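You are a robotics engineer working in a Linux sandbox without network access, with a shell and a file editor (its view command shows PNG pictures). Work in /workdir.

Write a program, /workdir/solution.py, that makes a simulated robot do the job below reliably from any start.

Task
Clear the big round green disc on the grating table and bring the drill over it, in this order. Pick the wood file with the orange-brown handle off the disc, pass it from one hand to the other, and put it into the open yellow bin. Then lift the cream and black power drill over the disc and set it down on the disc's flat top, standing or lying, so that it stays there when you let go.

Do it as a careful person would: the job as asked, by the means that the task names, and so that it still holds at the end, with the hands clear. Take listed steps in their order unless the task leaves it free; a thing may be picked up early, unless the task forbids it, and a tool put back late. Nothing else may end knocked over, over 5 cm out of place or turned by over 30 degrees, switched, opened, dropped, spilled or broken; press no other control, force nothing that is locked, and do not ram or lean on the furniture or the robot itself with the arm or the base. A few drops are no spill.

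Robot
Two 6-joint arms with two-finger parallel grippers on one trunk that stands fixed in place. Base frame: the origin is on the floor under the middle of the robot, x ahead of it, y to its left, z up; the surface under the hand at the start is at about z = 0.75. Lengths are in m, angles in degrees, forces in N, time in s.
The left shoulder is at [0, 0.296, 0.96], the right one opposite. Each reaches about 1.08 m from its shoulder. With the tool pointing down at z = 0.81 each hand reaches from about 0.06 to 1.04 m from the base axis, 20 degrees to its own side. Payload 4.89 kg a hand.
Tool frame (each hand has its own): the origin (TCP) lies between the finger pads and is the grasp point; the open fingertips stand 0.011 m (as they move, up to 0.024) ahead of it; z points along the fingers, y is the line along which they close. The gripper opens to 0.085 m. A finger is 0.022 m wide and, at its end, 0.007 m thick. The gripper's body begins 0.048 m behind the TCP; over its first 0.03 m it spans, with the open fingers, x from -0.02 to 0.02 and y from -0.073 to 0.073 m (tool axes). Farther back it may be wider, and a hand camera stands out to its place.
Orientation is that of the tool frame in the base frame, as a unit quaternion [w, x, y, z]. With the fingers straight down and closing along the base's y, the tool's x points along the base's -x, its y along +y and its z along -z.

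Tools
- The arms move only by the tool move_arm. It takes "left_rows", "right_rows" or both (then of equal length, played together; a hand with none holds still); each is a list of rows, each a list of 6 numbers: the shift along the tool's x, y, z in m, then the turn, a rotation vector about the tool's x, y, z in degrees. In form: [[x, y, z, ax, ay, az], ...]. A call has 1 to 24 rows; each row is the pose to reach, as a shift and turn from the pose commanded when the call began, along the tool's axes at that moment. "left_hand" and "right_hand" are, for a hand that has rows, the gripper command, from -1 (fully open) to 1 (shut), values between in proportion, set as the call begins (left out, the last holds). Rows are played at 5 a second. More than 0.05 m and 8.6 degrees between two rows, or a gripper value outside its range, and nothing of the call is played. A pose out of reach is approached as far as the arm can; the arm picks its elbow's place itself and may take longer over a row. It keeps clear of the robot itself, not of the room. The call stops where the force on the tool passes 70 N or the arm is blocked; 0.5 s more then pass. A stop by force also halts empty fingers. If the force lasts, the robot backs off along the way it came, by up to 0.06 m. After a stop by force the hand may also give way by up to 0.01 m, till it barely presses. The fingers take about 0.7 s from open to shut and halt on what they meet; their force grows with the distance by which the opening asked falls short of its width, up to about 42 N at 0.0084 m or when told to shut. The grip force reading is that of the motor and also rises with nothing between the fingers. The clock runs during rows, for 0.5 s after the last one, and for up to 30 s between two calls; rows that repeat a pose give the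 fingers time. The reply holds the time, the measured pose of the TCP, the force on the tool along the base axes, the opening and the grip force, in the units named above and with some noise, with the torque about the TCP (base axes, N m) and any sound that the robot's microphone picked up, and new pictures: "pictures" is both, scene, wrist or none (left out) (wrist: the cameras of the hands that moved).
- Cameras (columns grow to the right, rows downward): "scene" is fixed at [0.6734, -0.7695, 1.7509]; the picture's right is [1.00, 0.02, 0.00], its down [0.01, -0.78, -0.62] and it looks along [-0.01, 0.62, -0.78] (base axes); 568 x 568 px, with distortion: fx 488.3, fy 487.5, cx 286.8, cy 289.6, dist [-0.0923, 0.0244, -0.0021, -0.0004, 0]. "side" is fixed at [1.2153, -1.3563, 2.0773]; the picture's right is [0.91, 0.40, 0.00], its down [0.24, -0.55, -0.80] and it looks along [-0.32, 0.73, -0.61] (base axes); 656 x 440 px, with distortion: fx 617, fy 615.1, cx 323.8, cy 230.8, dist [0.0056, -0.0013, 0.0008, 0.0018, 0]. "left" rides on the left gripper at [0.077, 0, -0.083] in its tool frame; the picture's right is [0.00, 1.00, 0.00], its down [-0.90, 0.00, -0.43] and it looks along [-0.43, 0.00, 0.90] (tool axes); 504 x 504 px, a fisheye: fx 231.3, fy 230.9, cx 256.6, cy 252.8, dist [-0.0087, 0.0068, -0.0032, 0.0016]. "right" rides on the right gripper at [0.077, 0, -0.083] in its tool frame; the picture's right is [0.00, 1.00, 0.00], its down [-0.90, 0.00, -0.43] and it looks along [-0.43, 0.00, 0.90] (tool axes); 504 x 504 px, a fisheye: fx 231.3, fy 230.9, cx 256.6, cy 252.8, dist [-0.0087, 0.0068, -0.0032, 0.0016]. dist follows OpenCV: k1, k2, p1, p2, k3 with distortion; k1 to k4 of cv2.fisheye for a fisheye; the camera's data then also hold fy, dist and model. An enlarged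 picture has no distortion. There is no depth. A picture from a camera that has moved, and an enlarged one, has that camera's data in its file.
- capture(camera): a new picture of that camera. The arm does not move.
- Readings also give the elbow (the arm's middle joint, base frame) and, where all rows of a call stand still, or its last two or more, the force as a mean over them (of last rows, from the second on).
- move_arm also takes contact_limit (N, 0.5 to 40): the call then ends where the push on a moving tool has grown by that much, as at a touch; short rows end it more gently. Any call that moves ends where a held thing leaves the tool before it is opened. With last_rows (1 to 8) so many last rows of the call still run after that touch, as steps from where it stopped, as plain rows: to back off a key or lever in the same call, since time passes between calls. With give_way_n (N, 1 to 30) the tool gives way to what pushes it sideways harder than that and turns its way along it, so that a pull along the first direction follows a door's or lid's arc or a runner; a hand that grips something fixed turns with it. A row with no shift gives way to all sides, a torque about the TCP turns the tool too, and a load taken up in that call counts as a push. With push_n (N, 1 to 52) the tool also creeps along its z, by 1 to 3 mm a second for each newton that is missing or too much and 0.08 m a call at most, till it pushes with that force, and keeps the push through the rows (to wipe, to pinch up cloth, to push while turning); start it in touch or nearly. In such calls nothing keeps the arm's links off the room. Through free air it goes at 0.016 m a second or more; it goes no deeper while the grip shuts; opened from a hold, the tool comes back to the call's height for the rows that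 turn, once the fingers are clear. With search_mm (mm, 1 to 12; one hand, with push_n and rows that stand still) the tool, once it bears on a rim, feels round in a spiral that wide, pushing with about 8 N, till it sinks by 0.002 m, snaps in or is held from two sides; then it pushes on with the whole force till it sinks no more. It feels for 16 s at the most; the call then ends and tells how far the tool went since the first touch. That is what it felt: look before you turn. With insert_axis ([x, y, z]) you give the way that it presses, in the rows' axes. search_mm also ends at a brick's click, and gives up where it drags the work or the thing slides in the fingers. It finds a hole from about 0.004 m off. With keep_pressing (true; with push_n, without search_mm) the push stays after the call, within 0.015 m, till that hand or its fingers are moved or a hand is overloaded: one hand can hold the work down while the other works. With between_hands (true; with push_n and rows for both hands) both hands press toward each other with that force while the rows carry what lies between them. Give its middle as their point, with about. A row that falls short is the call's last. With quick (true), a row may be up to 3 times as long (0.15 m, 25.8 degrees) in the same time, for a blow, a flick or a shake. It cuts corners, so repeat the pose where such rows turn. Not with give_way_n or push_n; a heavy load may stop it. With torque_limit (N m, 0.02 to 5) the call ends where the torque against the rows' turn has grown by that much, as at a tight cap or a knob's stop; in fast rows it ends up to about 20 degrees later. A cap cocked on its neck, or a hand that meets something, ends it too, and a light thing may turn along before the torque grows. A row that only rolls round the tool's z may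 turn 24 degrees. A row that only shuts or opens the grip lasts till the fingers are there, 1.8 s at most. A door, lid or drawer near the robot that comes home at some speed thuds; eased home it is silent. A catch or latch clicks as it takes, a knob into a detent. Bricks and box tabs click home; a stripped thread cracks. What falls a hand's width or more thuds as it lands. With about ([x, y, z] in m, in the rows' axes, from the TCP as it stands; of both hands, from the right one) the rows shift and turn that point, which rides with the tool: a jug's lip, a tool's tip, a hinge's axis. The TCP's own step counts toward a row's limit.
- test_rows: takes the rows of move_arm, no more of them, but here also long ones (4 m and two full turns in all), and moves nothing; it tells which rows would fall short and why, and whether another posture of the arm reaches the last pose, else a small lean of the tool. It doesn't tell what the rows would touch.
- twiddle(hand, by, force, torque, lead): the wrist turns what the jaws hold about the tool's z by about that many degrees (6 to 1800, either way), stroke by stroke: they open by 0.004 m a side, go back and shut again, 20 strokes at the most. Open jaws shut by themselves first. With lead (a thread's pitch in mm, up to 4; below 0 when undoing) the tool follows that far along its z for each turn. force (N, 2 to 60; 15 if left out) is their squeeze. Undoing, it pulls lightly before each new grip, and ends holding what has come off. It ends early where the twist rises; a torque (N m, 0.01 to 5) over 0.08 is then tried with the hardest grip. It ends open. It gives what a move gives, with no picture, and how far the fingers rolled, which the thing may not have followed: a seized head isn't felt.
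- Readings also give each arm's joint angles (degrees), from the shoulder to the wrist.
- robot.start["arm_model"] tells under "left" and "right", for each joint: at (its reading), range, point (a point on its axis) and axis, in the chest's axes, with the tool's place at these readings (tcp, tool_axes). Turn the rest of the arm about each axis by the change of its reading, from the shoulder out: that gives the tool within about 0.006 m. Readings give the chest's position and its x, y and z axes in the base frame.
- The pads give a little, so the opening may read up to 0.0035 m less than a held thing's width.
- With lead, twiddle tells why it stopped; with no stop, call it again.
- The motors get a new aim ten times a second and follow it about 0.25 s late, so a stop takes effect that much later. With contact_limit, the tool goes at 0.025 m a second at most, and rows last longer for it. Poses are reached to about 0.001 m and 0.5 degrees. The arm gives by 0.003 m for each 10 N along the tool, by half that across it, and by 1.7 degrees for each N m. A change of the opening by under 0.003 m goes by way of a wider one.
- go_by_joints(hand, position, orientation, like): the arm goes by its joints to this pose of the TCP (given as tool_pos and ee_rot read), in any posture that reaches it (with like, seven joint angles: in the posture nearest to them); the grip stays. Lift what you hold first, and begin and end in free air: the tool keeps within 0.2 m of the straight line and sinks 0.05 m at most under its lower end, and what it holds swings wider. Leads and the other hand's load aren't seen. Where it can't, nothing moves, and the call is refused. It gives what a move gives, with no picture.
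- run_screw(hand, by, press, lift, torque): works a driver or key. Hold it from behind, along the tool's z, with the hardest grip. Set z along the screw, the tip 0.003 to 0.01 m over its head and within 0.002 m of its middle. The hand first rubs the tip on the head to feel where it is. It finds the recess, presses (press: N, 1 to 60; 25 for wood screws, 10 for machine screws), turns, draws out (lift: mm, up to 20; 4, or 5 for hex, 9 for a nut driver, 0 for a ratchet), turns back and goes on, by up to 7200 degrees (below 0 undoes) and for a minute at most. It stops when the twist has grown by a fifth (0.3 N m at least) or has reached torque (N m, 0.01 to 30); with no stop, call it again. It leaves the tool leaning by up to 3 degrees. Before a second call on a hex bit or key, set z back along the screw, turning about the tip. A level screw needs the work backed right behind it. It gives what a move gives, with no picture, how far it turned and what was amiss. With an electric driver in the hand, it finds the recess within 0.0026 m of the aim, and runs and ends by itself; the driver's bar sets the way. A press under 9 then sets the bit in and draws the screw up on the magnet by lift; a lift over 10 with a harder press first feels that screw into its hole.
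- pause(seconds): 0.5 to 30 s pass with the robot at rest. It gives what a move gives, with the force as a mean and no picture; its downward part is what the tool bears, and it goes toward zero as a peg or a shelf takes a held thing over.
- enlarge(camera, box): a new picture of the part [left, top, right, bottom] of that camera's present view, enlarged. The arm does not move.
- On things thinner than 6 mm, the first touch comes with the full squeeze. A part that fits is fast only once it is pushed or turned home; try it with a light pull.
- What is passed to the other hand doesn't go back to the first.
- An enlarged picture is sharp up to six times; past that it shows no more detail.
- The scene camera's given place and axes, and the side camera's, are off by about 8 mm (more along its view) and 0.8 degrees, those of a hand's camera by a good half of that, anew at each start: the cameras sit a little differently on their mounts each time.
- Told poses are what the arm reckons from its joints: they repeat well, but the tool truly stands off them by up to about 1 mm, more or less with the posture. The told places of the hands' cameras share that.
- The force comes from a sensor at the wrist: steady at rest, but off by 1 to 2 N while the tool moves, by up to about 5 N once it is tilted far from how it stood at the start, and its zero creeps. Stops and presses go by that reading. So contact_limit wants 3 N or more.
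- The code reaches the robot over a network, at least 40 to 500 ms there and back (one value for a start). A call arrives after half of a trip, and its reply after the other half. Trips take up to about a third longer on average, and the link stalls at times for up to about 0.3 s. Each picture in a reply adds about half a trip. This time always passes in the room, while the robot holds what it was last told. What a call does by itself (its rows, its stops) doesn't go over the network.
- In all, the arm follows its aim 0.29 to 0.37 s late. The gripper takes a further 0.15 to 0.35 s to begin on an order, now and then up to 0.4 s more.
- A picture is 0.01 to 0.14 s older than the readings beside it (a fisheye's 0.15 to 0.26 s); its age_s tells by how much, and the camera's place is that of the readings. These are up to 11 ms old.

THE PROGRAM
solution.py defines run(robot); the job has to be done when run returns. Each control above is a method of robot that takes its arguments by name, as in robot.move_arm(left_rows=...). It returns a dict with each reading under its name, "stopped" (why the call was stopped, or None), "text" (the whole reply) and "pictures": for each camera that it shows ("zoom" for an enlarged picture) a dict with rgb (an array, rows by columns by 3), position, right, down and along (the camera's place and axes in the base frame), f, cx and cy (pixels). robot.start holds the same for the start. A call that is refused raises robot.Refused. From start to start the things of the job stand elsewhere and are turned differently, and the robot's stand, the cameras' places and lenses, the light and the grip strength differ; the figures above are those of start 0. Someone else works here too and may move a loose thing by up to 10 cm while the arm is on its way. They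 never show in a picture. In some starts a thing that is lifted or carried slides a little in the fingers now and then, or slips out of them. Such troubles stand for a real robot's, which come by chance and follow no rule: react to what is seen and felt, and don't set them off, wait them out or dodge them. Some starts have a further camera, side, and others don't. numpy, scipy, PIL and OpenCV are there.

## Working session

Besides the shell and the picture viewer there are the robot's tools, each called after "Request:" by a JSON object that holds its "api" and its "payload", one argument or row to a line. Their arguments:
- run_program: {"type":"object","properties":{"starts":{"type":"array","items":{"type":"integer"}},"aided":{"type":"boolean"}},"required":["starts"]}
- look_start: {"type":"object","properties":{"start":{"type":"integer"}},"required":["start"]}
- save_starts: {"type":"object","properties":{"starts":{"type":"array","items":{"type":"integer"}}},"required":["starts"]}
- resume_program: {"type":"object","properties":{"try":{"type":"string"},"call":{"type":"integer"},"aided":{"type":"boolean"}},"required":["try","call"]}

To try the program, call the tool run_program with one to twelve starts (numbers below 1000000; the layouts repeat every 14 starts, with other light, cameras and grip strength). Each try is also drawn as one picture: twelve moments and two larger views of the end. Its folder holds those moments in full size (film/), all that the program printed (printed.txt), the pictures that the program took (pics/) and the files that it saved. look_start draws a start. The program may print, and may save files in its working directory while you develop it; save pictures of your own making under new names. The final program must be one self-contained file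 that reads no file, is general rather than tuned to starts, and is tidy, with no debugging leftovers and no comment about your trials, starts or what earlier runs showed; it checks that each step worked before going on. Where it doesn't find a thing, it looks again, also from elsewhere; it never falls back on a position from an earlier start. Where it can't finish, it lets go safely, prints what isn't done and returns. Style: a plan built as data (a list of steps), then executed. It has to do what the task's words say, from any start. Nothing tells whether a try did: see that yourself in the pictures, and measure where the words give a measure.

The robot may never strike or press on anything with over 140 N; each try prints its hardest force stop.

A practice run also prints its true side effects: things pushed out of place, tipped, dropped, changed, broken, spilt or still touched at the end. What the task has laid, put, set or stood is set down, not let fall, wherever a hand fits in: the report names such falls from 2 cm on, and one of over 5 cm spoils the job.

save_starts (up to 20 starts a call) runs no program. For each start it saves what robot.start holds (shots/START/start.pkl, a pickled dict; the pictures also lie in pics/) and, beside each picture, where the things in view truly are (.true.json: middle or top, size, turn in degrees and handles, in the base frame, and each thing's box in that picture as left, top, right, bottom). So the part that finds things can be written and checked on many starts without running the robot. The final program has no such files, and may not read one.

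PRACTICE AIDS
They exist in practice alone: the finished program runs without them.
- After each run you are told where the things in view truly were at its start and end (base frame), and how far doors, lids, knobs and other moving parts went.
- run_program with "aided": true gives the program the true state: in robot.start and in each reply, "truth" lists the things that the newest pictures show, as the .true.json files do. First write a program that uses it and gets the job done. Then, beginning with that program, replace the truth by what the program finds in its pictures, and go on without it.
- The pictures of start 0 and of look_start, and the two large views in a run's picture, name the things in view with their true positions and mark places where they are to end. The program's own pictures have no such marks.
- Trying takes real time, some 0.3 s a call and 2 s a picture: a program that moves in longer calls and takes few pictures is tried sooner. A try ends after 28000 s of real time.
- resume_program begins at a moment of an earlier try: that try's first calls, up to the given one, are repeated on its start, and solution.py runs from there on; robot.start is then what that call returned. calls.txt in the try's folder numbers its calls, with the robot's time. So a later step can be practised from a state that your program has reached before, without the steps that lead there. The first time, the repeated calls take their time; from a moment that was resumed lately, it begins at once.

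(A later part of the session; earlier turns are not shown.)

```bash
cd /workdir/dev; cat parts/p6_rig* parts/p7_look*
```

```text
# ---------------------------------------------------------------- the robot among the things

HANDS = ("right", "left")
WIDE = 0.085
NEVER = -np.inf

# What a hand holds: the thing, its pose in the tool frame, and the opening when it was gripped.
Load = namedtuple("Load", "thing hold width")


class Setback(Exception):
    """Something went other than planned."""


def other(hand):
    return "left" if hand == "right" else "right"


def downward(x, y, z):
    return frame((x, y, z), x=-X, z=-UP)


def parking(hand):
    return downward(0.42, 0.5 if hand == "left" else -0.5, 1.25)


def ranked(options):
    """The choices of those (merit, choice) pairs that can be done, the best first."""
    return [choice for merit, choice in sorted(options, key=lambda option: -option[0]) if merit > NEVER]


def exists(choices):
    return any(True for _ in choices)


def first(choices, purpose):
    for choice in choices:
        return choice
    raise Setback(f"there is no way to {purpose}")


class Rig:
    """The robot, and what is known of the things round it."""

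    def __init__(self, robot):
        self.robot, self.now = robot, robot.start
        chest = np.array(robot.start["chest position"])
        self.arms = {hand: Arm(robot.start["arm_model"][hand], chest) for hand in HANDS}
        self.fixed_cameras = [name for name in robot.start["pictures"] if name not in HANDS]
        self.camera_offsets = {}
        self.disc = None
        self.lying = {}
        self.missing = {FILE, BIN, DRILL}
        self.held = {}
        self.giver = self.taker = None
        self.passed = self.file_caught = self.drill_set = False

    # Readings

    def pose(self, hand):
        w, *xyz = self.now[f"{hand}_ee_rot"]
        pose = shift(*self.now[f"{hand}_tool_pos"])
        pose[:3, :3] = Rotation.from_quat([*xyz, w]).as_matrix()
        return pose

    def opening(self, hand):
        return self.now[f"{hand}_grip_width"]

    def upward_force(self, hand):
        return self.now[f"{hand}_contact_force"][2]

    def holder(self, thing):
        return next((hand for hand, load in self.held.items() if load.thing is thing), None)

    def where(self, thing):
        hand = self.holder(thing)
        return self.pose(hand) @ self.held[hand].hold if hand else self.lying.get(thing)

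    def look(self, camera, thing=None, fingers_hide=True):
        """A new view, which knows what stands in the way of this thing."""
        picture = self.call("capture", camera=camera)["pictures"][camera]
        blind = [self.body(hand, load=False) for hand in HANDS if hand != camera]
        blind += [placed(self.where(each), each.spheres + (0, 0, 0, 0.003)) for each in (FILE, DRILL)
                  if each is not thing and each not in self.missing]
        offset = np.zeros(3)
        if camera in HANDS:
            offset = self.pose(camera)[:3, :3] @ self.camera_offsets.get(camera, offset)
            if fingers_hide:
                blind.append(placed(self.pose(camera), hand_outline(self.opening(camera))))
        return View(picture, offset, np.vstack(blind))

    # Reach and clearance

    def rider(self, hand, opening=None, load=True):
        """The hand and its load as spheres in the tool frame. True stands for its present load."""
        load = self.held.get(hand) if load is True else load
        spheres = hand_spheres(self.opening(hand) if opening is None else opening)
        return np.vstack([spheres, placed(load.hold, load.thing.spheres)]) if load else spheres

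    def body(self, hand, pose=None, load=True):
        pose = self.pose(hand) if pose is None else pose
        links = self.arms[hand].posture(pose[None])[2][0]
        return np.vstack([links, placed(pose, self.rider(hand, load=load))])

    def busy_partner(self, hand):
        """The other arm's body if it holds something; an empty one would make way."""
        return self.body(other(hand)) if other(hand) in self.held else None

    def distances(self, points, partner=None, ignore=None):
        """Distances of points to the disc, to each thing and to a partner arm."""
        found = [thing.distance(pose, points) for thing, pose in self.lying.items()
                 if thing is not ignore and thing not in self.missing]
        if self.disc is not None:
            found.append(disc_distance(points - self.disc))
        if partner is not None:
            found.append(sphere_distance(points, partner))
        return found

    def clearances(self, hand, poses, rider, partner, ignore=None):
        """The arm's ease at each pose, and its clearance from each obstacle; None if out of reach.
        While a thing is missing, all below the disc's top counts as taken."""
        joints, ease, links = self.arms[hand].posture(poses)
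        if ease.min() < 0.5 or np.abs(np.diff(joints[:, 5])).max(initial=0) > 150:
            return None
        spheres = np.concatenate([links, placed(poses, rider)], 1)
        points = spheres[..., :3]
        floor = np.maximum(points[..., 2] - (DISC_TOP if self.missing else TABLE), 0.3 - points[..., 0])
        return ease, (np.array([floor, *self.distances(points, partner, ignore)]) - spheres[..., 3]).min(-1)

    def rate(self, hand, poses, rider, least, partner=None, ignore=None):
        """How comfortably the hand passes through these poses with at least this clearance."""
        partner = self.busy_partner(hand) if partner is None else partner
        found = self.clearances(hand, np.array(poses), rider, partner, ignore)
        if found is None or found[0].min() < 4 or found[1].min() < least:
            return NEVER
        return min(found[0].min(), 22) - 300 * np.maximum(least + 0.025 - found[1].min(1), 0).sum()

    def route(self, hand, goal, partner, margin):
        """The best of some ways to a pose, short and well clear of things; the drill stays level."""
        start, rider = self.pose(hand), self.rider(hand)
        anchor = inverse(start) @ shift(*DRILL.middle(self.where(DRILL))) if self.holder(DRILL) == hand else np.eye(4)
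        top = max(start[2, 3], goal[2, 3])

        def vias(pose):
            inward = unit((self.arms[hand].base - pose[:3, 3]) * (1, 1, 0))
            moves = product((0, 0.1, 0.25), top - pose[2, 3] + np.array([0, 0.08, 0.2]))
            return [pose, backed(pose, 0.1), *(shift(*inward * pull + UP * rise) @ pose for pull, rise in moves)]

        def leg(a, b, long_way=False):
            return sweep(a @ anchor, b @ anchor, long_way) @ inverse(anchor)

        outs, ins = [leg(start, via) for via in vias(start)], [leg(via, goal) for via in vias(goal)]
        paths = [np.concatenate([out, leg(out[-1], back[0], long_way)[1:], back[1:]])
                 for out, back, long_way in product(outs, ins, (False, True))]
        least_cost, choice = np.inf, None
        for path in sorted(paths, key=len):
            found = self.clearances(hand, path, rider, partner) if len(path) < least_cost else None
            if found is not None:
                room = found[1]
                bearable = np.minimum(room[:, [0, -1]].min(1, keepdims=True) - 0.003, margin / 3)
                cost = len(path) + 20 * (np.maximum(1 - room / margin, 0) ** 2).sum()
                if (room >= bearable).all() and cost < least_cost:
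                    least_cost, choice = cost, path
        if choice is None:
            raise Setback(f"the {hand} hand has no clear way")
        return choice

    # Moving

    def call(self, control, **arguments):
        """Use a control of the robot, and see that no load has been lost."""
        try:
            self.now = {**self.now, **getattr(self.robot, control)(**arguments)}
        except self.robot.Refused as refusal:
            raise Setback(f"{control} was refused: {refusal}") from refusal
        for hand, load in self.held.items():
            slipped = f"{hand}_rows" in arguments and "left the tool" in (self.now["stopped"] or "")
            if slipped or self.opening(hand) < 0.4 * load.width:
                self.unload(hand)
                self.missing.add(load.thing)
                self.call("pause", seconds=2.0)
                raise Setback(f"the {load.thing.name} slipped out of the {hand} hand")
        return self.now

    def play(self, hand, path, speed, touch=None):
        """Run along a path, easing in and out. Tells whether a touch of this force ended it."""
        steps = np.array([gap(a, b) for a, b in zip(path, path[1:])]) / (0.04, 7.0)
        effort = np.r_[0, np.cumsum(steps.max(1) + 1e-6)] / speed
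        calls = math.ceil(effort[-1] / 20)
        count = math.ceil(effort[-1] / calls) + 2
        pace = np.minimum(np.minimum(np.arange(1, count + 1), np.arange(count, 0, -1)), 3)
        shares = np.append(np.cumsum(pace) / pace.sum(), 1)
        for call in range(calls):
            at = np.minimum((call + shares) / calls, 1) * effort[-1]
            local = inverse(self.pose(hand)) @ path
            shifts = [np.interp(at, effort, local[:, axis, 3]) for axis in range(3)]
            turns = Slerp(effort, Rotation.from_matrix(local[:, :3, :3]))(at).as_rotvec(degrees=True)
            arguments = {f"{hand}_rows": np.column_stack([*shifts, turns]).tolist()}
            if touch:
                arguments["contact_limit"] = touch
            stopped = self.call("move_arm", **arguments)["stopped"]
            if stopped and touch and "as was asked" in stopped:
                return True
            if stopped:
                raise Setback(f"the {hand} hand was stopped: {stopped}")
        distance, angle = gap(self.pose(hand), path[-1])
        if distance > 0.015 or angle > 5:
            raise Setback(f"the {hand} hand fell short")
        return False

    def move(self, hand, *keys, speed=0.4, touch=None):
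        """Go straight through these poses."""
        return self.play(hand, thread([self.pose(hand), *keys]), speed, touch)

    def reach(self, hand, goal, margin=0.05):
        """Find a way to a pose and take it; an empty other hand makes way first."""
        path = self.route(hand, goal, self.busy_partner(hand), margin)
        if other(hand) not in self.held:
            room = self.clearances(hand, path, self.rider(hand), self.body(other(hand)))[1][-1]
            if room.min() < 0.08:
                self.park(other(hand))
        self.play(hand, path, 0.6 if hand in self.held else 1.0)

    def is_parked(self, hand):
        return gap(self.pose(hand), parking(hand))[0] < 0.02

    def park(self, hand):
        if not self.is_parked(hand):
            self.play(hand, self.route(hand, parking(hand), self.body(other(hand)), 0.06), 0.8)

    def grip(self, hand, opening):
        if abs(self.opening(hand) - opening) > 0.004:
            self.call("move_arm", **{f"{hand}_rows": [[0] * 6] * 6, f"{hand}_hand": 1 - 2 * opening / WIDE})

    def seize(self, hand, thing, narrowest, widest):
        """Shut the hand. If the opening fits, the thing is its load, squared up between the pads."""
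        hold = inverse(self.pose(hand)) @ self.where(thing)
        self.grip(hand, 0)
        if not narrowest < self.opening(hand) < widest:
            return False
        across = max(hold[:3, :3].T, key=lambda axis: abs(axis[1]))
        hold = turn(*tilt_between(across, Y * np.sign(across[1]))) @ hold
        self.held.pop(self.holder(thing), None)
        self.lying.pop(thing, None)
        self.held[hand] = Load(thing, shift(0, -hold[1, 3], 0) @ hold, self.opening(hand))
        return True

    def unload(self, hand):
        load = self.held.pop(hand)
        self.lying[load.thing] = self.pose(hand) @ load.hold

    def draw_back(self, hand, opening, distance):
        """Open the fingers, then take the hand straight back."""
        self.grip(hand, opening)
        self.move(hand, backed(self.pose(hand), distance))


# ---------------------------------------------------------------- looking round

CAMERA = np.array([0.077, 0, -0.083])
LOOKOUTS = [("right", downward(0.62, -0.4, 1.32)), ("left", downward(0.62, 0.2, 1.27)),
            ("left", downward(0.8, 0.3, 1.2)), ("right", downward(0.75, -0.1, 1.25)),
            ("left", downward(0.45, 0.0, 1.25)), ("right", downward(0.45, -0.7, 1.25))]


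def sights(rig, thing=None):
    """Views of the workplace: from the fixed cameras, then from one lookout after another."""
    for camera in rig.fixed_cameras:
        yield rig.look(camera, thing)
    for hand, pose in LOOKOUTS:
        if hand not in rig.held and rig.rate(hand, [pose], rig.rider(hand), 0.05) > NEVER:
            rig.reach(hand, pose)
            yield rig.look(hand, thing)


def viewpoints(rig, hand, points, thing=None, distances=(0.33, 0.42), aim=0):
    """(merit, direction, tool pose) of the ways in which a hand's camera can look at some points.
    With aim 0 they lie ahead of the camera, beside the fingers."""
    target, rider = points.mean(0), rig.rider(hand)
    for (tilt, heading), distance in product([(0, 0), *product((20, 40, 60), range(0, 360, 30))], distances):
        way = carry(turn(UP, heading) @ turn(Y, tilt), -UP)
        eye = target - way * distance
        pose = frame(eye, x=rig.arms[hand].base - target, z=way) @ turn(Y, aim) @ shift(*-CAMERA)
        merit = rig.rate(hand, [pose], rider, 0.045)
        if merit > NEVER:
            lines = np.linspace(eye, points, 50)[:-2]
            covered = np.min(rig.distances(lines, rig.busy_partner(hand), thing), (0, 1)) < 0.004
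            yield merit - 40 * covered.mean() - 30 * distance - 10 * gap(rig.pose(hand), pose)[0], way, pose


def inspect(rig, thing, pose, liking, hands=HANDS):
    """A view of the thing's place from close by, from a direction that `liking` rates well."""
    points = carry(pose, thing.middles)
    hand, viewpoint = first(ranked(
        (merit + liking(way) - 15 * (hand in rig.held), (hand, viewpoint))
        for hand in hands if rig.holder(DRILL) != hand
        for merit, way, viewpoint in viewpoints(rig, hand, points, thing)), f"look at the {thing.name}")
    rig.reach(hand, viewpoint)
    return rig.look(hand, thing)


def find_disc(rig):
    votes = 0
    for view in sights(rig):
        votes = votes + disc_votes(view)
        middle = GROUND.reshape(-1, 2)[votes.argmax()]
        rival = votes[np.linalg.norm(GROUND - middle, axis=2) > 0.1].max()
        if view.fisheye and votes.max() > max(0.4, 1.3 * rival):
            rig.disc = np.append(middle, DISC_TOP)
            rig.giver, rig.taker = sorted(HANDS, key=lambda hand: np.linalg.norm(rig.arms[hand].base - rig.disc))
            return
    raise Setback("the disc is not to be seen")


def check_cameras(rig):
    """Find how each hand's camera sits, with the fingertips before the bright disc."""
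    for hand in HANDS:
        rig.grip(hand, WIDE)
        spot = rig.disc + 0.04 * unit((rig.arms[hand].base - rig.disc) * (1, 1, 0))
        poses = ranked((merit - 15 * way[2], pose)
                       for merit, way, pose in viewpoints(rig, hand, spot[None], distances=(0.27,), aim=39))
        brightest, estimates = np.asarray(rig.robot.start["pictures"][hand]["rgb"], np.float32), [np.zeros(3)]
        for pose in poses[:4]:
            rig.reach(hand, pose)
            view = rig.look(hand)
            view.rgb = brightest = np.maximum(brightest, view.rgb)
            offset = camera_offset(view, rig.pose(hand), rig.opening(hand))
            if offset is not None:
                estimates.append(offset + rig.camera_offsets.get(hand, 0))
                if np.linalg.norm(estimates[-1] - estimates[-2]) < 0.0012:
                    break
        rig.camera_offsets[hand] = estimates[-1]
        rig.park(hand)


def likely(rig, thing, view, near):
    """The view's plausible matches for a thing, the best and the nearest to a hint first."""
    def merit(match):
        distance = 0 if near is None else np.linalg.norm((thing.middle(match.pose) - near)[:2])
        return match.agreement * math.sqrt(match.shown) - 0.3 * max(distance - 0.2, 0)
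    return ranked((merit(match), match) for match in search(thing, view, rig.disc) if match.agreement > 0.5)


def guesses(rig, thing, near):
    """Poses at which the thing may be: where it was last known, then what the cameras suggest."""
    if thing in rig.lying:
        last = rig.lying[thing]
        yield thing.rested(last, surface_under(rig, thing.middle(last)))
    for view in sights(rig, thing):
        yield from (match.pose for match in likely(rig, thing, view, near)[:3])


def surface_under(rig, point):
    return DISC_TOP if np.linalg.norm((point - rig.disc)[:2]) < 0.28 else TABLE


def find(rig, thing):
    """Go and look at one guess after another until the thing is plainly seen."""
    fell = thing is not BIN and thing in rig.lying
    near = thing.middle(rig.lying[thing]) if thing in rig.lying else rig.disc if thing is FILE else None
    visited = []
    for guess in guesses(rig, thing, near):
        if any(np.linalg.norm(thing.middle(guess) - spot) < 0.06 for spot in visited):
            continue
        visited.append(thing.middle(guess))
        view = inspect(rig, thing, guess, lambda way: -40 * abs(way[2] + 0.93))
        for match in likely(rig, thing, view, visited[-1])[:1]:
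            if fell or np.linalg.norm(thing.middle(match.pose) - visited[-1]) > 0.1:
                match = from_two_sides(rig, thing, view, match)
            if match.agreement > RECOGNISED and match.shown > 0.5:
                rig.lying[thing] = match.pose
                rig.missing.remove(thing)
                return
    raise Setback(f"the {thing.name} is not to be seen")


def from_two_sides(rig, thing, view, match):
    """Look from another side as well, which tells whether the thing leans on something."""
    before = unit(thing.middle(match.pose) - view.position)
    views = [view, inspect(rig, thing, match.pose, lambda way: -60 * abs(way @ before - 0.8) - 20 * way[2])]
    level = refine(thing, views, match.pose)
    pivot = match.pose @ shift(*thing.mass_centre)
    leaning = refine(thing, views, match.pose, BUT_ROLL if thing is FILE else ANY_WAY, pivot, 0.06)
    return leaning if leaning.agreement > level.agreement + 0.08 else level


def find_missing(rig):
    for hand in HANDS:
        if hand not in rig.held:
            rig.grip(hand, WIDE)
    for thing in (BIN, DRILL, FILE):
        if thing in rig.missing:
            find(rig, thing)


def recheck(rig, thing, view):
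    """Take the thing's pose afresh from a view; it must still be about where it was."""
    match = refine(thing, [view], rig.lying[thing])
    if match.agreement < STILL_THERE or thing.moved(match.pose, rig.lying[thing]) > 0.035:
        rig.missing.add(thing)
        raise Setback(f"the {thing.name} is not where it was")
    rig.lying[thing] = match.pose


def measure_hold(rig, hand, views, holds=None):
    """Fit to the views how the load sits in the hand. `holds` are the guesses, the likeliest first."""
    load, tool = rig.held[hand], rig.pose(hand)

    def fitted(guesses):
        matches = (refine(load.thing, views, tool @ hold, IN_JAWS, tool, firmness=2 if views[1:] else 6)
                   for hold in guesses)
        return ranked((match.agreement - 0.015 * order, match) for order, match in enumerate(matches))[0]

    match = fitted(holds or [load.hold])
    if match.agreement < RECOGNISED and views[1:]:
        match = fitted(turn(Y, swing) @ inverse(tool) @ match.pose for swing in (0, -25, 25, -50, 50, -75, 75))
    if match.agreement > 0.5:
        rig.held[hand] = load._replace(hold=inverse(tool) @ match.pose)


def own_view(rig, hand):
    """The hand's view of its load. The taker has the file's handle in front of its fingers."""
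    thing = rig.held[hand].thing
    return rig.look(hand, thing, fingers_hide=thing is DRILL or hand == rig.giver)


def measure_from_side(rig, hand):
    """Let the other hand look at the load from the side, where a swing shows best."""
    thing, across = rig.held[hand].thing, rig.pose(hand)[:3, 1]
    side_view = inspect(rig, thing, rig.where(thing), lambda way: 50 * abs(way @ across), [other(hand)])
    measure_hold(rig, hand, [own_view(rig, hand), side_view])
```

```bash
cd /workdir/dev; cat parts/p8_job*; cat mk.sh trailer.py mock.py rp.py
```

```text
# ---------------------------------------------------------------- picking up and setting down

def close_in(rig, hand, thing, grip, opening, standoffs):
    """Bring the open hand near a grip (given in the thing's frame), looking again at each standoff."""
    rig.reach(hand, backed(rig.lying[thing] @ grip, standoffs[0]), margin=0.04)
    recheck(rig, thing, rig.look(hand, thing))
    rig.grip(hand, opening)
    for standoff in standoffs[1:]:
        if rig.move(hand, backed(rig.lying[thing] @ grip, standoff), touch=8):
            abandon(rig, hand, thing, opening)
        recheck(rig, thing, rig.look(hand, thing))
    return rig.lying[thing] @ grip


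def abandon(rig, hand, thing, opening):
    rig.draw_back(hand, opening, 0.08)
    if thing in rig.lying:
        rig.missing.add(thing)
    raise Setback(f"the {hand} hand missed the {thing.name}")


def levelling(load, pose):
    """Axis and angle of the least turn after which a load at this pose could rest on a level."""
    if load.thing is FILE:
        return tilt_between((pose @ inverse(load.hold) @ chord(load.hold))[:3, 2], UP)
    return min((tilt_between(pose[:3, :3] @ rest[2, :3], UP) for rest in load.thing.rests), key=lambda tilt: tilt[1])


def levelled(load, pose, height):
    return load.thing.rested(about(load.thing.middle(pose), turn(*levelling(load, pose))) @ pose, height)


def set_down(rig, hand, pose, hover):
    """Lower the hand's load until the surface under this pose bears it, let go and draw back."""
    thing = rig.held[hand].thing
    goal = pose @ inverse(rig.held[hand].hold)
    rig.reach(hand, raised(goal, hover))
    hanging = rig.upward_force(hand)
    if not rig.move(hand, raised(goal, -0.02), touch=12 if thing is DRILL else 4):
        raise Setback(f"there is nothing under the {thing.name}")
    if thing is DRILL:
        straighten(rig, hand)
        for _ in range(8):
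            borne = DRILL_WEIGHT - (rig.upward_force(hand) - hanging)
            if abs(borne) < 3.5:
                break
            rig.move(hand, raised(rig.pose(hand), -0.0003 * borne))
    load = rig.held.pop(hand)
    rig.lying[thing] = levelled(load, rig.pose(hand) @ load.hold, thing.lowest(pose)[2])
    rig.draw_back(hand, min(load.width + 0.03, WIDE), 0.10)
    recheck(rig, thing, rig.look(hand, thing))


def straighten(rig, hand):
    """If the drill has swung in the fingers, tip it level about the edge that it stands on."""
    if other(hand) in rig.held:
        return
    measure_from_side(rig, hand)
    pose = rig.where(DRILL)
    axis, angle = levelling(rig.held[hand], pose)
    for share in (1, 0.7, 0.4) if angle > 4 else ():
        keys = [raised(about(DRILL.lowest(pose), turn(axis, angle * part)) @ rig.pose(hand), 0.004)
                for part in np.linspace(0, share, 5)]
        if rig.rate(hand, keys, rig.rider(hand, load=None), 0.005) > NEVER:
            rig.move(hand, *keys, speed=0.3)
            rig.move(hand, raised(rig.pose(hand), -0.02), touch=12)
            return


def places(rig, hand, load, pose, spots, yaws):
    """(merit, pose) for setting a load, which is now at this pose, down with its middle over some spot."""
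    thing, rider = load.thing, rig.rider(hand, load.width, load)
    level = levelled(load, pose, 0)
    middle = thing.middle(level) * (1, 1, 0)
    for spot, yaw in product(spots, yaws):
        place = shift(*spot[:2], surface_under(rig, spot)) @ turn(UP, yaw) @ shift(*-middle) @ level
        tool = place @ inverse(load.hold)
        keys = [pose @ inverse(load.hold), raised(tool, 0.06), tool, backed(tool, 0.1)]
        yield rig.rate(hand, keys, rider, -0.006, ignore=thing) - 0.05 * abs(yaw), place


def round_about(point, radii):
    return [point, *(point + carry(turn(UP, heading), X * radius)
                     for radius, heading in product(radii, range(0, 360, 45)))]


def put_aside(rig, hand):
    """Set a load down wherever there is room for it."""
    load = rig.held[hand]
    pose = rig.where(load.thing)
    anchors = [rig.disc, *(thing.middle(at) for thing, at in rig.lying.items())]
    spots = [spot for anchor in anchors for spot in round_about(anchor, (0.1, 0.2))]
    options = places(rig, hand, load, pose, spots, range(-90, 91, 30))
    set_down(rig, hand, first(ranked(options), f"set the {load.thing.name} aside"), 0.05)


# ---------------------------------------------------------------- the file

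# The way into the bin: the file's slope, how far it is held back, and its height over the floor.
BIN_WAY = ((10, 0.03, 0.28), (10, 0.03, 0.17), (20, 0.035, 0.10), (20, 0.003, 0.06), (18, 0, 0.003), (4, 0, 0.002))

# The taker's grips at the root of the blade, with their merits: on its flats, or on its edges.
BLADE_GRIPS = [(merit, BLADE @ turn(X, roll) @ downward(0.016, 0, 0) @ turn(Y, -5) @ shift(0, 0, -0.008))
               for merit, roll in ((0, 90), (0, -90), (-20, 0), (-20, 180))]


def chord(hold):
    """In the tool frame: the middle of the held file, x along it away from the camera, z to the wrist."""
    ends = carry(hold, [(0, 0, 0), FILE_TIP])
    along = ends[1] - ends[0]
    return frame(ends.mean(0), x=-UP, z=-along * np.sign(along[0])) @ turn(X + UP, 180)


def bin_ways(rig, load):
    """Tool poses that take the held file slantwise down onto either diagonal of the bin's floor."""
    to_tool = inverse(chord(load.hold))
    outline = carry(to_tool @ load.hold, FILE.corners)
    _, tip = finger_state(load.width)
    low_points = np.vstack([carry(load.hold, FILE.corners),
                            block((-0.011, -load.width / 2 - 0.007, tip), (0.011, load.width / 2 + 0.007, tip))])
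    for side in (1, -1):
        headings = [turn(UP, 90 + side * yaw) for yaw in np.arange(20, 40, 0.25)]
        heading = min(headings, key=lambda each: (np.ptp(carry(each, outline), axis=0)[:2] - BIN_INSIDE).max())
        laid = carry(heading, outline) * (1, 1, 0)
        centred = rig.lying[BIN] @ shift(*-(laid.min(0) + laid.max(0)) / 2) @ heading
        keys = []
        for slope, back, height in BIN_WAY:
            tool = centred @ shift(-back, 0, 0) @ turn(Y, slope) @ turn(X, 0.7 * side * slope) @ to_tool
            keys.append(raised(tool, TABLE + BIN_FLOOR + height - carry(tool, low_points)[:, 2].min()))
        yield keys


def rated_bin_ways(rig, hand, load, ignore=None):
    rider = rig.rider(hand, load.width, load)
    return [(rig.rate(hand, thread(keys), rider, -0.004, ignore=ignore), keys) for keys in bin_ways(rig, load)]


def room_over_bin(rig, drill):
    """The clearance between the drill at this pose and the taker on its best way into the bin."""
    load = rig.held.get(rig.taker)
    if load is None or load.thing is not FILE:
        load = Load(FILE, inverse(BLADE_GRIPS[0][1]), 0.005)
    rider, rooms = rig.rider(rig.taker, load.width, load), []
    for keys in bin_ways(rig, load):
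        path = thread(keys)
        if rig.arms[rig.taker].posture(path)[1].min() > 4:
            spheres = placed(path, rider)
            rooms.append((DRILL.distance(drill, spheres[..., :3]) - spheres[..., 3]).min())
    return max(rooms, default=np.inf)


def file_in_bin(rig):
    if FILE not in rig.lying or not rig.passed:
        return False
    x, y, z = FILE.middle(inverse(rig.lying[BIN]) @ rig.lying[FILE])
    return abs(x) < BIN_INSIDE[0] / 2 and abs(y) < BIN_INSIDE[1] / 2 and z < 0.08


def pick_file(rig):
    """The giver takes the file by its handle. Once it has been passed, the taker takes it by its blade."""
    pose = rig.lying[FILE]
    ways = [(rig.giver, (0.05, 0, 0), 3), (rig.taker, (0.136, 0, 0), -8)][:1 + rig.passed]
    options = []
    for (hand, point, side), facing, pitch, roll in product(ways, (1, -1), range(-30, 31, 10), (0, 12, -12)):
        tool = frame(carry(pose, point), x=pose[:3, 0] * facing, z=-UP) @ turn(X, roll) @ turn(Y, pitch)
        tool = backed(tool, 0.0105)
        merit = rig.rate(hand, [tool, backed(tool, 0.1)], rig.rider(hand, 0.055), -0.012, ignore=FILE)
        merit += 100 * (hand == rig.taker) + side * facing - 0.3 * abs(pitch) - 0.5 * abs(roll)
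        options.append((merit, (hand, inverse(pose) @ tool)))
    hand, grip = first(ranked(options), "grip the file")
    tool = close_in(rig, hand, FILE, grip, 0.055, (0.09, 0.03))
    touched = rig.move(hand, backed(tool, -0.008), touch=5)
    rig.move(hand, backed(rig.pose(hand), 0.005) if touched else tool)
    recheck(rig, FILE, rig.look(hand, FILE))
    if gap(rig.pose(hand), rig.lying[FILE] @ grip)[0] > 0.015 or not rig.seize(hand, FILE, 0.002, 0.036):
        abandon(rig, hand, FILE, 0.055)
    rig.move(hand, backed(rig.pose(hand), 0.06))
    if hand == rig.taker:
        measure_blade_hold(rig, [own_view(rig, hand)])


def measure_blade_hold(rig, views):
    """The taker's pads turn the blade onto its flats or its edges; the views tell which way up."""
    load = rig.held[rig.taker] = rig.held[rig.taker]._replace(width=rig.opening(rig.taker))
    blade = load.hold @ BLADE
    root, along = blade[:3, 3] * (1, 0, 1), blade[:3, 0] * (1, 0, 1)
    normal = Y if load.width < 0.011 else np.cross(along, Y)
    normals = sorted((normal, -normal), key=lambda each: -each @ blade[:3, 2])
    measure_hold(rig, rig.taker, views, [frame(root, along, each) @ inverse(BLADE) for each in normals])


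def taker_grips(rig, tool, load):
    """(merit, grip) for the taker while the giver is at this pose."""
    partner, rider = rig.body(rig.giver, tool, load=False), rig.rider(rig.taker, 0.04)
    links = rig.arms[rig.giver].posture(tool[None])[2][0]
    for merit, grip in BLADE_GRIPS:
        taking = tool @ load.hold @ grip
        if taking[2, 2] < -0.2:
            mine = rig.arms[rig.taker].posture(taking[None])[2][0]
            apart = (sphere_distance(mine[:, :3], links) - mine[:, 3]).min()
            yield (merit + 200 * min(apart, 0.12)
                   + rig.rate(rig.taker, [taking, backed(taking, 0.12)], rider, 0.012, partner)), grip


def pass_file(rig):
    """The giver holds the file out over the disc, and the taker takes it by the blade."""
    giver, taker = rig.giver, rig.taker
    load, rider = rig.held[giver], rig.rider(giver)
    towards = unit((rig.arms[taker].base - rig.disc) * (1, 1, 0))
    options = []
    for lead, yaw, roll in product((0.12, 0.18), range(0, 360, 15), (-45, -30, 30, 45)):
        tool = shift(*rig.disc + lead * towards + 0.14 * UP) @ turn(UP, yaw) @ turn(X, roll) @ inverse(chord(load.hold))
        merit = rig.rate(giver, [tool, backed(tool, 0.1)], rider, 0.04) - 60 * lead - 0.02 * gap(rig.pose(giver), tool)[1]
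        if merit > NEVER:
            options += [(merit + extra, (tool, grip)) for extra, grip in taker_grips(rig, tool, load)]
    tool, grip = first(ranked(options), "pass the file")
    rig.reach(giver, tool)
    rig.grip(taker, WIDE)
    rig.reach(taker, backed(rig.where(FILE) @ grip, 0.12))
    measure_hold(rig, giver, [own_view(rig, giver), rig.look(taker, FILE)])
    grip = first(ranked(taker_grips(rig, rig.pose(giver), rig.held[giver])), "take the file as it is held")
    rig.grip(taker, 0.04)
    rig.reach(taker, backed(rig.where(FILE) @ grip, 0.06), margin=0.025)
    if rig.move(taker, rig.where(FILE) @ grip, touch=6) or not rig.seize(taker, FILE, 0.002, 0.022):
        abandon(rig, taker, FILE, 0.04)
    rig.passed = True
    rig.draw_back(giver, 0.06, 0.1)
    measure_blade_hold(rig, [own_view(rig, taker), rig.look(giver, FILE)])


def bin_file(rig):
    """Go down into the bin by stages, looking at each; lay the file on its floor and see that it lies there."""
    hand = rig.taker

    def way():
        return first(ranked(rated_bin_ways(rig, hand, rig.held[hand])), "bring the file into the bin")

    def look_at_bin():
        view = own_view(rig, hand)
        recheck(rig, BIN, view.behind(placed(rig.where(FILE), FILE.spheres + (0, 0, 0, 0.004)),
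                                      placed(rig.pose(hand), hand_outline(rig.opening(hand)))))
        return view

    rig.reach(hand, way()[0])
    held = refine(FILE, [look_at_bin()], rig.where(FILE), BUT_ROLL, rig.pose(hand), firmness=5)
    if held.agreement < RECOGNISED or FILE.moved(held.pose, rig.where(FILE)) > 0.009 or rig.file_caught:
        measure_from_side(rig, hand)
    rig.reach(hand, way()[1])
    look_at_bin()
    keys = way()
    rig.file_caught = rig.move(hand, *keys[2:], touch=4) and rig.pose(hand)[2, 3] > keys[-1][2, 3] + 0.018
    if rig.file_caught:
        rig.move(hand, *[key for key in keys[:1:-1] if key[2, 3] > rig.pose(hand)[2, 3]], keys[1])
        raise Setback("the file met something on its way into the bin")
    look_at_bin()
    load = rig.held.pop(hand)
    rig.lying[FILE] = levelled(load, rig.pose(hand) @ load.hold, TABLE + BIN_FLOOR)
    rig.draw_back(hand, load.width + 0.019, 0.08)
    rig.move(hand, raised(rig.pose(hand), 0.12))
    rig.grip(hand, WIDE)
    for thing in (BIN, FILE):
        recheck(rig, thing, rig.look(hand, thing))


# ---------------------------------------------------------------- the drill

def drill_grips(pose):
    """(merit, grip in the drill's frame): on its barrel if it stands, on its handle if it lies."""
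    if pose[2, 2] > 0.7:
        for tilt, facing in product(range(-45, 50, 5), (1, -1)):
            sine, cosine = math.sin(math.radians(tilt)), math.cos(math.radians(tilt))
            fingertips = (0.0215 + 0.011 * cosine, 0, 0.1905 - 0.011 * abs(sine))
            yield 5 * facing - 0.3 * abs(tilt - 25), backed(frame(fingertips, -facing * X, (-sine, 0, -cosine)), 0.0194)
    else:
        for facing, pitch, roll in product((1, -1), range(-45, 46, 15), range(-30, 31, 15)):
            grip = frame((-0.004, 0, 0.108), x=facing * UP, z=-Y * np.sign(pose[2, 1]))
            yield -0.3 * abs(pitch) - 0.6 * abs(roll), grip @ turn(X, roll) @ turn(Y, pitch) @ shift(0, 0, -0.003)


def drill_plans(rig, pose, destinations, hands):
    """Each (hand, grip) by which the drill can be taken from this pose to a destination, the best first."""
    options = []
    for hand, (merit, grip) in product(hands, drill_grips(pose)):
        rider = rig.rider(hand, WIDE, None)
        if (DRILL.distance(inverse(grip), rider[:, :3]) - rider[:, 3]).min() > 0.006:
            keys = [pose @ grip, backed(pose @ grip, 0.1), raised(pose @ grip, 0.03)]
            options.append((merit + 10 * (hand == rig.giver) + rig.rate(hand, keys, rider, 0.002, ignore=DRILL),
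                            (hand, grip)))
    return ((hand, grip) for hand, grip in ranked(options)
            if exists(destinations(rig, hand, Load(DRILL, inverse(grip), 0.058), pose)))


def nearest_places(rig, hand, load, pose, point, radii):
    options = places(rig, hand, load, pose, round_about(point, radii), range(-90, 91, 15))
    return ranked((merit - 100 * np.linalg.norm((DRILL.middle(place) - point)[:2]), place) for merit, place in options)


def disc_places(rig, hand, load, pose):
    return nearest_places(rig, hand, load, pose, rig.disc, (0.05, 0.1))


def handy_places(rig, hand, load, pose):
< truncated lines 303-314 >
...st(drill_plans(rig, rig.lying[DRILL], destinations, free), "move the drill")
        rig.grip(hand, WIDE)
        tool = close_in(rig, hand, DRILL, grip, WIDE, (0.10, 0.035, 0))
        if gap(rig.pose(hand), tool)[0] > 0.012 or not rig.seize(hand, DRILL, 0.03, 0.066):
            abandon(rig, hand, DRILL, WIDE)
        rig.move(hand, raised(rig.pose(hand), 0.025), speed=0.2)
    hand = rig.holder(DRILL)
    set_down(rig, hand, first(destinations(rig, hand, rig.held[hand], rig.where(DRILL)), "set the drill down"), hover)


def shift_drill(rig):
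    move_drill(rig, handy_places, 0.025)


def drill_to_disc(rig):
    if DRILL in rig.lying and not exists(drill_plans(rig, rig.lying[DRILL], disc_places, HANDS)):
        shift_drill(rig)
    move_drill(rig, disc_places, 0.055)
    rig.drill_set = True


def drill_on_disc(rig):
    return (DRILL in rig.lying and rig.drill_set
            and np.linalg.norm((DRILL.middle(rig.lying[DRILL]) - rig.disc)[:2]) < 0.15)


# ---------------------------------------------------------------- the plan

def withdraw(rig):
    for hand in HANDS:
        rig.park(hand)


Step = namedtuple("Step", "name action done")

PLAN = [
    Step("find the disc", find_disc, lambda rig: rig.disc is not None),
    Step("check the hands' cameras", check_cameras, lambda rig: len(rig.camera_offsets) == len(HANDS)),
    Step("find the bin, the file and the drill", find_missing, lambda rig: not rig.missing),
    Step("make room over the bin", shift_drill,
         lambda rig: file_in_bin(rig) or (DRILL in rig.lying and room_over_bin(rig, rig.lying[DRILL]) > 0.015)),
    Step("pick up the file", pick_file, lambda rig: rig.holder(FILE) or file_in_bin(rig)),
    Step("pass the file", pass_file, lambda rig: rig.passed and rig.holder(FILE) != rig.giver),
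    Step("put the file into the bin", bin_file, file_in_bin),
    Step("set the drill on the disc", drill_to_disc, drill_on_disc),
    Step("take the hands away", withdraw, lambda rig: all(map(rig.is_parked, HANDS))),
]
ATTEMPTS = 6


def give_up(rig, step):
    for hand in HANDS:
        try:
            if hand in rig.held:
                put_aside(rig, hand)
            rig.park(hand)
        except Setback as setback:
            print(f"While letting go: {setback}")
    print("Not done:", "; ".join(each.name for each in PLAN[PLAN.index(step):]))


def run(robot):
    rig, attempts = Rig(robot), Counter()
    while step := next((step for step in PLAN if not step.done(rig)), None):
        attempts[step.name] += 1
        if attempts[step.name] > ATTEMPTS:
            return give_up(rig, step)
        try:
            step.action(rig)
        except Setback as setback:
            print(f"Setback in '{step.name}': {setback}")
    print("Done: the file is in the bin and the drill is on the disc.")
#!/bin/bash
# mk.sh [final | extra-file...]
cd /workdir
if [ "$1" = final ]; then cat dev/parts/p*.py > solution.py; else cat dev/parts/p*.py dev/trailer.py "$@" > solution.py; fi
python3 -m pyflakes solution.py 2>/dev/null; python3 -c "compile(open('solution.py').read(),'s','exec')"


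# ================= development logging
import builtins, pickle, sys, time, traceback
np.set_printoptions(precision=3, suppress=True, linewidth=200)
_log = open('log.txt', 'w') if not globals().get('OFFLINE') else sys.stdout
_S = {'n': 0, 'rig': None, 'rec': []}
def L(*a): builtins.print('[%d %.0f]' % (_S['n'], _S['rig'].now['clock'] if _S['rig'] else 0), *a, file=_log, flush=True)
def print(*a):
    if _log is not sys.stdout: builtins.print('[%d]' % _S['n'], *a)
    L('##', *a)
def P(T): return '%s %s' % (T[:3, 3].round(4).tolist(), Rotation.from_matrix(T[:3, :3]).as_euler('xyz', degrees=True).round(1).tolist())
class _Proxy:
    def __init__(s, robot, replay=(), hook=None):
        s.r, s.Refused, s.replay, s.hook = robot, robot.Refused, list(replay), hook
        s.start = s.replay.pop(0)[2] if s.replay else robot.start
        s.f = open('rec.pkl', 'wb') if not globals().get('OFFLINE') else None
        s.save('start', {}, s.start)
    def save(s, name, kw, r):
        if s.f: pickle.dump((name, kw, dict(r)), s.f); s.f.flush()
    def __getattr__(s, name):
        def f(**kw):
            if s.replay:
                n, k, r = s.replay.pop(0)
                if n != name: L('REPLAY MISMATCH', n, name)
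            else:
                if s.hook: kw = s.hook(s, name, kw) or kw
                r = getattr(s.r, name)(**kw)
            _S['n'] += 1; s.save(name, kw, r)
            extra = [l for l in r['text'].split('\n') if l.startswith(('heard', 'stopped'))]
            if extra: L('  >>', [e[:90] for e in extra], [(r[h + '_contact_force'], r[h + '_grip_width']) for h in HANDS if h + '_rows' in kw])
            return r
        return f
def _wrap(name, after):
    f = globals()[name]
    def g(*a, **k):
        try: r = f(*a, **k)
        except Setback:
            after(None, *a); raise
        after(r, *a); return r
    globals()[name] = g
_refine = refine
def refine(thing, views, pose, *a, **k):
    m = _refine(thing, views, pose, *a, **k); _S['rec'].append((m, pose))
    if k.get('firmness') == 5: L(' detector %.2f moved %.1f' % (m.agreement, 1000 * thing.moved(m.pose, pose)))
    return m
def _rc(r, rig, thing, view):
    m, p = _S['rec'][-1]; L(' recheck', thing.name, 'agr %.2f shown %.2f moved %.1f' % (m.agreement, m.shown, 1000 * thing.moved(m.pose, p)), P(m.pose))
_wrap('recheck', _rc)
def _mh(r, rig, hand, views, *a):
    h = rig.held[hand]; ms = [m for m, p in _S['rec'] if np.allclose(m.pose, rig.where(h.thing), atol=1e-6)]
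    L(' hold', hand, h.thing.name, 'agr %.2f' % ms[-1].agreement if ms else 'KEPT', P(h.hold), 'w', rig.opening(hand)); _S['rec'].clear()
_wrap('measure_hold', _mh)
_wrap('likely', lambda r, rig, thing, view, near: L(' likely', thing.name, 'fish' if view.fisheye else 'fixed', [('%.2f/%.2f' % (m.agreement, m.shown), thing.middle(m.pose).round(3).tolist(), round(math.degrees(math.atan2(m.pose[1, 0], m.pose[0, 0])))) for m in (r or [])[:3]]))
_wrap('from_two_sides', lambda r, rig, thing, *a: r and L(' two sides', '%.2f/%.2f' % (r.agreement, r.shown), P(r.pose)))
_wrap('camera_offset', lambda r, *a: L(' offset', None if r is None else (1000 * r).round(1)))
def _step(st):
    def act(rig):
        _S['rig'] = rig; t = time.process_time(); L('STEP', st.name)
        st.action(rig); L('  ok cpu %.1f' % (time.process_time() - t), *(['disc', rig.disc] if st.action is find_disc else []))
    return st._replace(action=act)
PLAN[:] = [_step(s) for s in PLAN]
_run = run
def _load(f, n):
    out = []
    with open(f, 'rb') as h:
        while len(out) <= n:
            try: out.append(pickle.load(h))
            except EOFError: break
    return out
def run(robot):
    try: _run(_Proxy(robot, _load(*globals()['RESUME']) if globals().get('RESUME') else (), globals().get('HOOK')))
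    except Exception:
        L(traceback.format_exc()); raise
import glob,json,sys,pickle,io
OFFLINE=True
for f in sorted(glob.glob('/workdir/dev/parts/p[0-9]*.py')): exec(compile(open(f).read(),f,'exec'))
def tpose(T,n):
    t=T[n]
    if n=='wood file': return shift(*t['centre'][:2],DISC_TOP)@turn(UP,t['yaw'])@shift(-0.1225,0,0)@FILE.rests[0]
    return shift(*t['centre'][:2],0.75)@turn(UP,t['yaw'])
class Mock:
    class Refused(Exception): pass
    def __init__(s,i,hook=None):
        s.start=pickle.load(open('/workdir/shots/%d/start.pkl'%i,'rb')); T={}
        for f in glob.glob('/workdir/shots/%d/pics/*.true.json'%i): T.update({t['name']:t for t in json.load(open(f))['things']})
        s.disc=np.array(T['green disc top']['top']); s.T={FILE:tpose(T,'wood file'),BIN:tpose(T,'parts bin'),DRILL:tpose(T,'power drill')}
        r=Rig(s); s.arms=r.arms; s.P={h:r.pose(h) for h in HANDS}; s.w={h:0.085 for h in HANDS}; s.att={}; s.clock=0; s.n=0; s.notes=[]; s.hook=hook; s.pics=0; s.low={}
    def surf(s,p,th=None):
        if np.linalg.norm((p-s.disc)[:2])<0.25: return DISC_TOP
        return TABLE
    def pen(s,h):
        if h in s.att:
            th,hold=s.att[h]; c=th.lowest(s.P[h]@hold)
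        else:
            c=carry(s.P[h],block((-0.011,-s.w[h]/2-0.007,finger_state(s.w[h])[1]),(0.011,s.w[h]/2+0.007,finger_state(s.w[h])[1]))); c=c[c[:,2].argmin()]
        return s.surf(c)-c[2]
    def reply(s,stopped=None,**k):
        s.n+=1; r=dict(stopped=stopped,text='stopped '+stopped if stopped else '',clock=s.clock,pictures={})
        for h in HANDS:
            q=Rotation.from_matrix(s.P[h][:3,:3]).as_quat(); f=3300*max(s.pen(h),0)-(17.5 if s.att.get(h,(0,))[0] is DRILL else 0)
            r.update({h+'_ee_rot':[q[3],*q[:3]],h+'_tool_pos':s.P[h][:3,3].tolist(),h+'_grip_width':s.w[h],h+'_contact_force':[0,0,f]})
        r.update(k); return r
    def pause(s,seconds): s.clock+=seconds; return s.reply()
    def capture(s,camera):
        p=dict(s.start['pictures'][camera]); s.clock+=0.5; s.pics+=1
        if camera in HANDS:
            R=s.P[camera][:3,:3]; p.update(position=carry(s.P[camera],CAMERA),right=R@Y,down=R@unit([-.9,0,-.43]),along=R@unit([-.43,0,.9]))
        return s.reply(pictures={camera:p})
    def body(s,h):
        j,e,l=s.arms[h].posture(s.P[h][None]); b=[l[0],placed(s.P[h],hand_spheres(s.w[h]))]
        if h in s.att and not (other(h) in s.att and s.att[other(h)][0] is s.att[h][0]): b.append(placed(s.P[h]@s.att[h][1],s.att[h][0].spheres))
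        return j[0],e[0],np.vstack(b)
    def check(s,h):
        j,e,b=s.body(h); carried=[a[0] for a in s.att.values()]
        d={'ease':e/1000,'disc':(disc_distance(b[:,:3]-s.disc)-b[:,3]).min()+0.003,'arm':(sphere_distance(b[:,:3],s.body(other(h))[2])-b[:,3]).min()}
        for th,p in s.T.items():
            if th not in carried: d[th.name]=(th.distance(p,b[:,:3])-b[:,3]).min()
        for k,v in d.items():
            if round(1000*v)<s.low.get(k,(9999,))[0]: s.low[k]=(round(1000*v),s.n+1)
        return j
    def move_arm(s,contact_limit=None,**k):
        h='left' if 'left_rows' in k else 'right'; rows=np.array(k[h+'_rows'],float); assert 1<=len(rows)<=24
        s.clock+=0.7
        if h+'_hand' in k:
            assert -1<=k[h+'_hand']<=1; w=(1-k[h+'_hand'])/2*0.085
            if w>s.w[h] and h in s.att:
                th=s.att.pop(h)[0]
                if not s.att or th is DRILL: 
                    fall=th.lowest(s.T[th])[2]-s.surf(th.middle(s.T[th])); s.notes.append('rel %s %.0f'%(th.name,1000*fall))
            if w<0.002:
                for th in (FILE,DRILL):
                    if th.distance(s.T[th],carry(s.P[h],[(0,0,0.01)]))[0]<0.005:
                        s.att[h]=(th,inverse(s.P[h])@s.T[th]); x=carry(inverse(s.T[th]),s.P[h][:3,3])[0]; w=0.058 if th is DRILL else 0.029 if x<0.09 else 0.018 if x<0.12 else 0.005
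            s.w[h]=w
        A=s.P[h]; last=np.eye(4); j0=s.check(h)
        for r in rows:
            D=shift(*r[:3])@turn(r[3:],np.linalg.norm(r[3:])); d,a=gap(last,D)
            if d>0.05 or a>8.6: raise s.Refused('row too long')
            for t in (np.linspace(0,1,2+int(d/0.001))[1:] if contact_limit else (1,)):
                E=D.copy(); E[:3,3]=last[:3,3]*(1-t)+t*D[:3,3]; s.P[h]=A@E
                if h in s.att: s.T[s.att[h][0]]=s.P[h]@s.att[h][1]
                if contact_limit and s.pen(h)>0.0005: return s.reply('changed by as much as was asked')
            last=D; s.clock+=max(0.2,d/0.025 if contact_limit else 0); j=s.check(h)
            if abs(j[5]-j0[5])>60: s.notes.append('WRAP')
            j0=j
            if s.hook and s.hook(s,h): return s.reply('the held thing left the tool')
        return s.reply()
M=None
def vis(thing,views):
    pts=carry(M.T[thing],thing.middles); return max((v.project(pts)[1]&(disc_distance(np.linspace(v.position,pts,40)[:-1]-M.disc).min(0)>0)).mean() for v in views)
def refine(thing,views,pose,freedom=None,pivot=None,reach=0.03,firmness=0):
    ok=thing.moved(pose,M.T[thing])<0.06 and vis(thing,views)>0.2
    return Match(M.T[thing].copy(),0.9,vis(thing,views)) if ok else Match(pose,0.2,1)
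def search(thing,view,disc): return [Match(M.T[thing].copy(),0.9,1)] if vis(thing,[view])>0.6 else []
def disc_votes(view): return 0.5*np.exp(-np.sum((GROUND-M.disc[:2])**2,2)/0.001)
def camera_offset(*a): return np.zeros(3)
exec(compile(open('/workdir/dev/trailer.py').read(),'trailer','exec'))
def trial(i,hook=None,prep=None,verbose=False):
    global M,_log
    M=Mock(i,hook); _log=sys.stdout if verbose else io.StringIO(); _S['n']=0; t=time.process_time(); old=sys.stdout; sys.stdout=_log
    if prep: prep(M)
    try: run(M)
    except Exception as e: L('## CRASH',repr(e))
    sys.stdout=old
    msgs=[] if verbose else [l.split('##')[1][:95] for l in _log.getvalue().split('\n') if '##' in l and 'Done' not in l]
    room='ROOM' if not verbose and 'STEP make room' in _log.getvalue() else ''
    builtins.print(i,'t%.0f cpu%.0f calls%d pics%d'%(M.clock,time.process_time()-t,M.n,M.pics),room,' '.join('%s%s@%d'%(k,*v) for k,v in M.low.items()),M.notes,msgs if len(msgs)<5 else msgs[:3]+msgs[-1:],flush=True)
if __name__=='__main__':
    for i in map(int,sys.argv[1:]): trial(i,verbose=len(sys.argv)==2)
import glob,json,sys,pickle,io,os
OFFLINE=True
for f in sorted(glob.glob('/workdir/dev/parts/p[0-9]*.py')): exec(compile(open(f).read(),f,'exec'))
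exec(compile(open('/workdir/dev/trailer.py').read(),'trailer','exec'))
class End(BaseException): pass
class Dead:
    class Refused(Exception): pass
    def __getattr__(s,n): raise End()
VIEWS={}
_look=Rig.look
def _lk(s,camera,*a,**k):
    v=_look(s,camera,*a,**k); v.tools={h:s.pose(h) for h in HANDS}; v.held=dict(s.held); v.lying=dict(s.lying); v.camera=camera; VIEWS[_S['n']]=v; return v
Rig.look=_lk
def replay(run_dir,n=9999,quiet=True):
    """replay the first n calls; returns the rig as it stands when call n+1 is asked for"""
    global _log
    _log=io.StringIO() if quiet else sys.stdout; old=sys.stdout; sys.stdout=_log; _S['n']=0; VIEWS.clear()
    try: _run(_Proxy(Dead(),_load('/workdir/runs/%s/rec.pkl'%run_dir,n)))
    except End: pass
    finally: sys.stdout=old
    _log=sys.stdout
    return _S['rig']
pr=builtins.print
def mont(ims,nc,out='/workdir/dev/m1.png'):
    ims=list(ims)
    while len(ims)%nc: ims.append(ims[0]*0)
    cv2.imwrite(out,np.vstack([np.hstack(ims[i:i+nc]) for i in range(0,len(ims),nc)]))
def raw(v,size=400): return cv2.resize(np.clip(v.rgb,0,255).astype(np.uint8)[:,:,::-1],(size,size),interpolation=cv2.INTER_AREA)
def show(v,thing,P,margin=0.02,size=400):
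    w=Window(v,thing,P,margin,size); im=np.clip(w.rgb,0,255).astype(np.uint8)[:,:,::-1].copy(); d=w.draw(P)
    im[~w.seen]=im[~w.seen]//2+np.array([40,0,40],np.uint8)
    e=cv2.morphologyEx(d,cv2.MORPH_GRADIENT,np.ones((2,2)))>0; im[e]=(0,255,0); return im
def showmap(v,thing,P,margin=0.02,size=400):
    w=Window(v,thing,P,margin,size); m=w.maps
    im=np.full((size,size,3),110.0)
    for c,col in ((BLACK,(0,0,0)),(CREAM,(255,255,255)),(YELLOW,(0,255,255)),(WARM,(0,0,255))): im+=(np.array(col)-im)*m[c][...,None]
    return im.astype(np.uint8)
```

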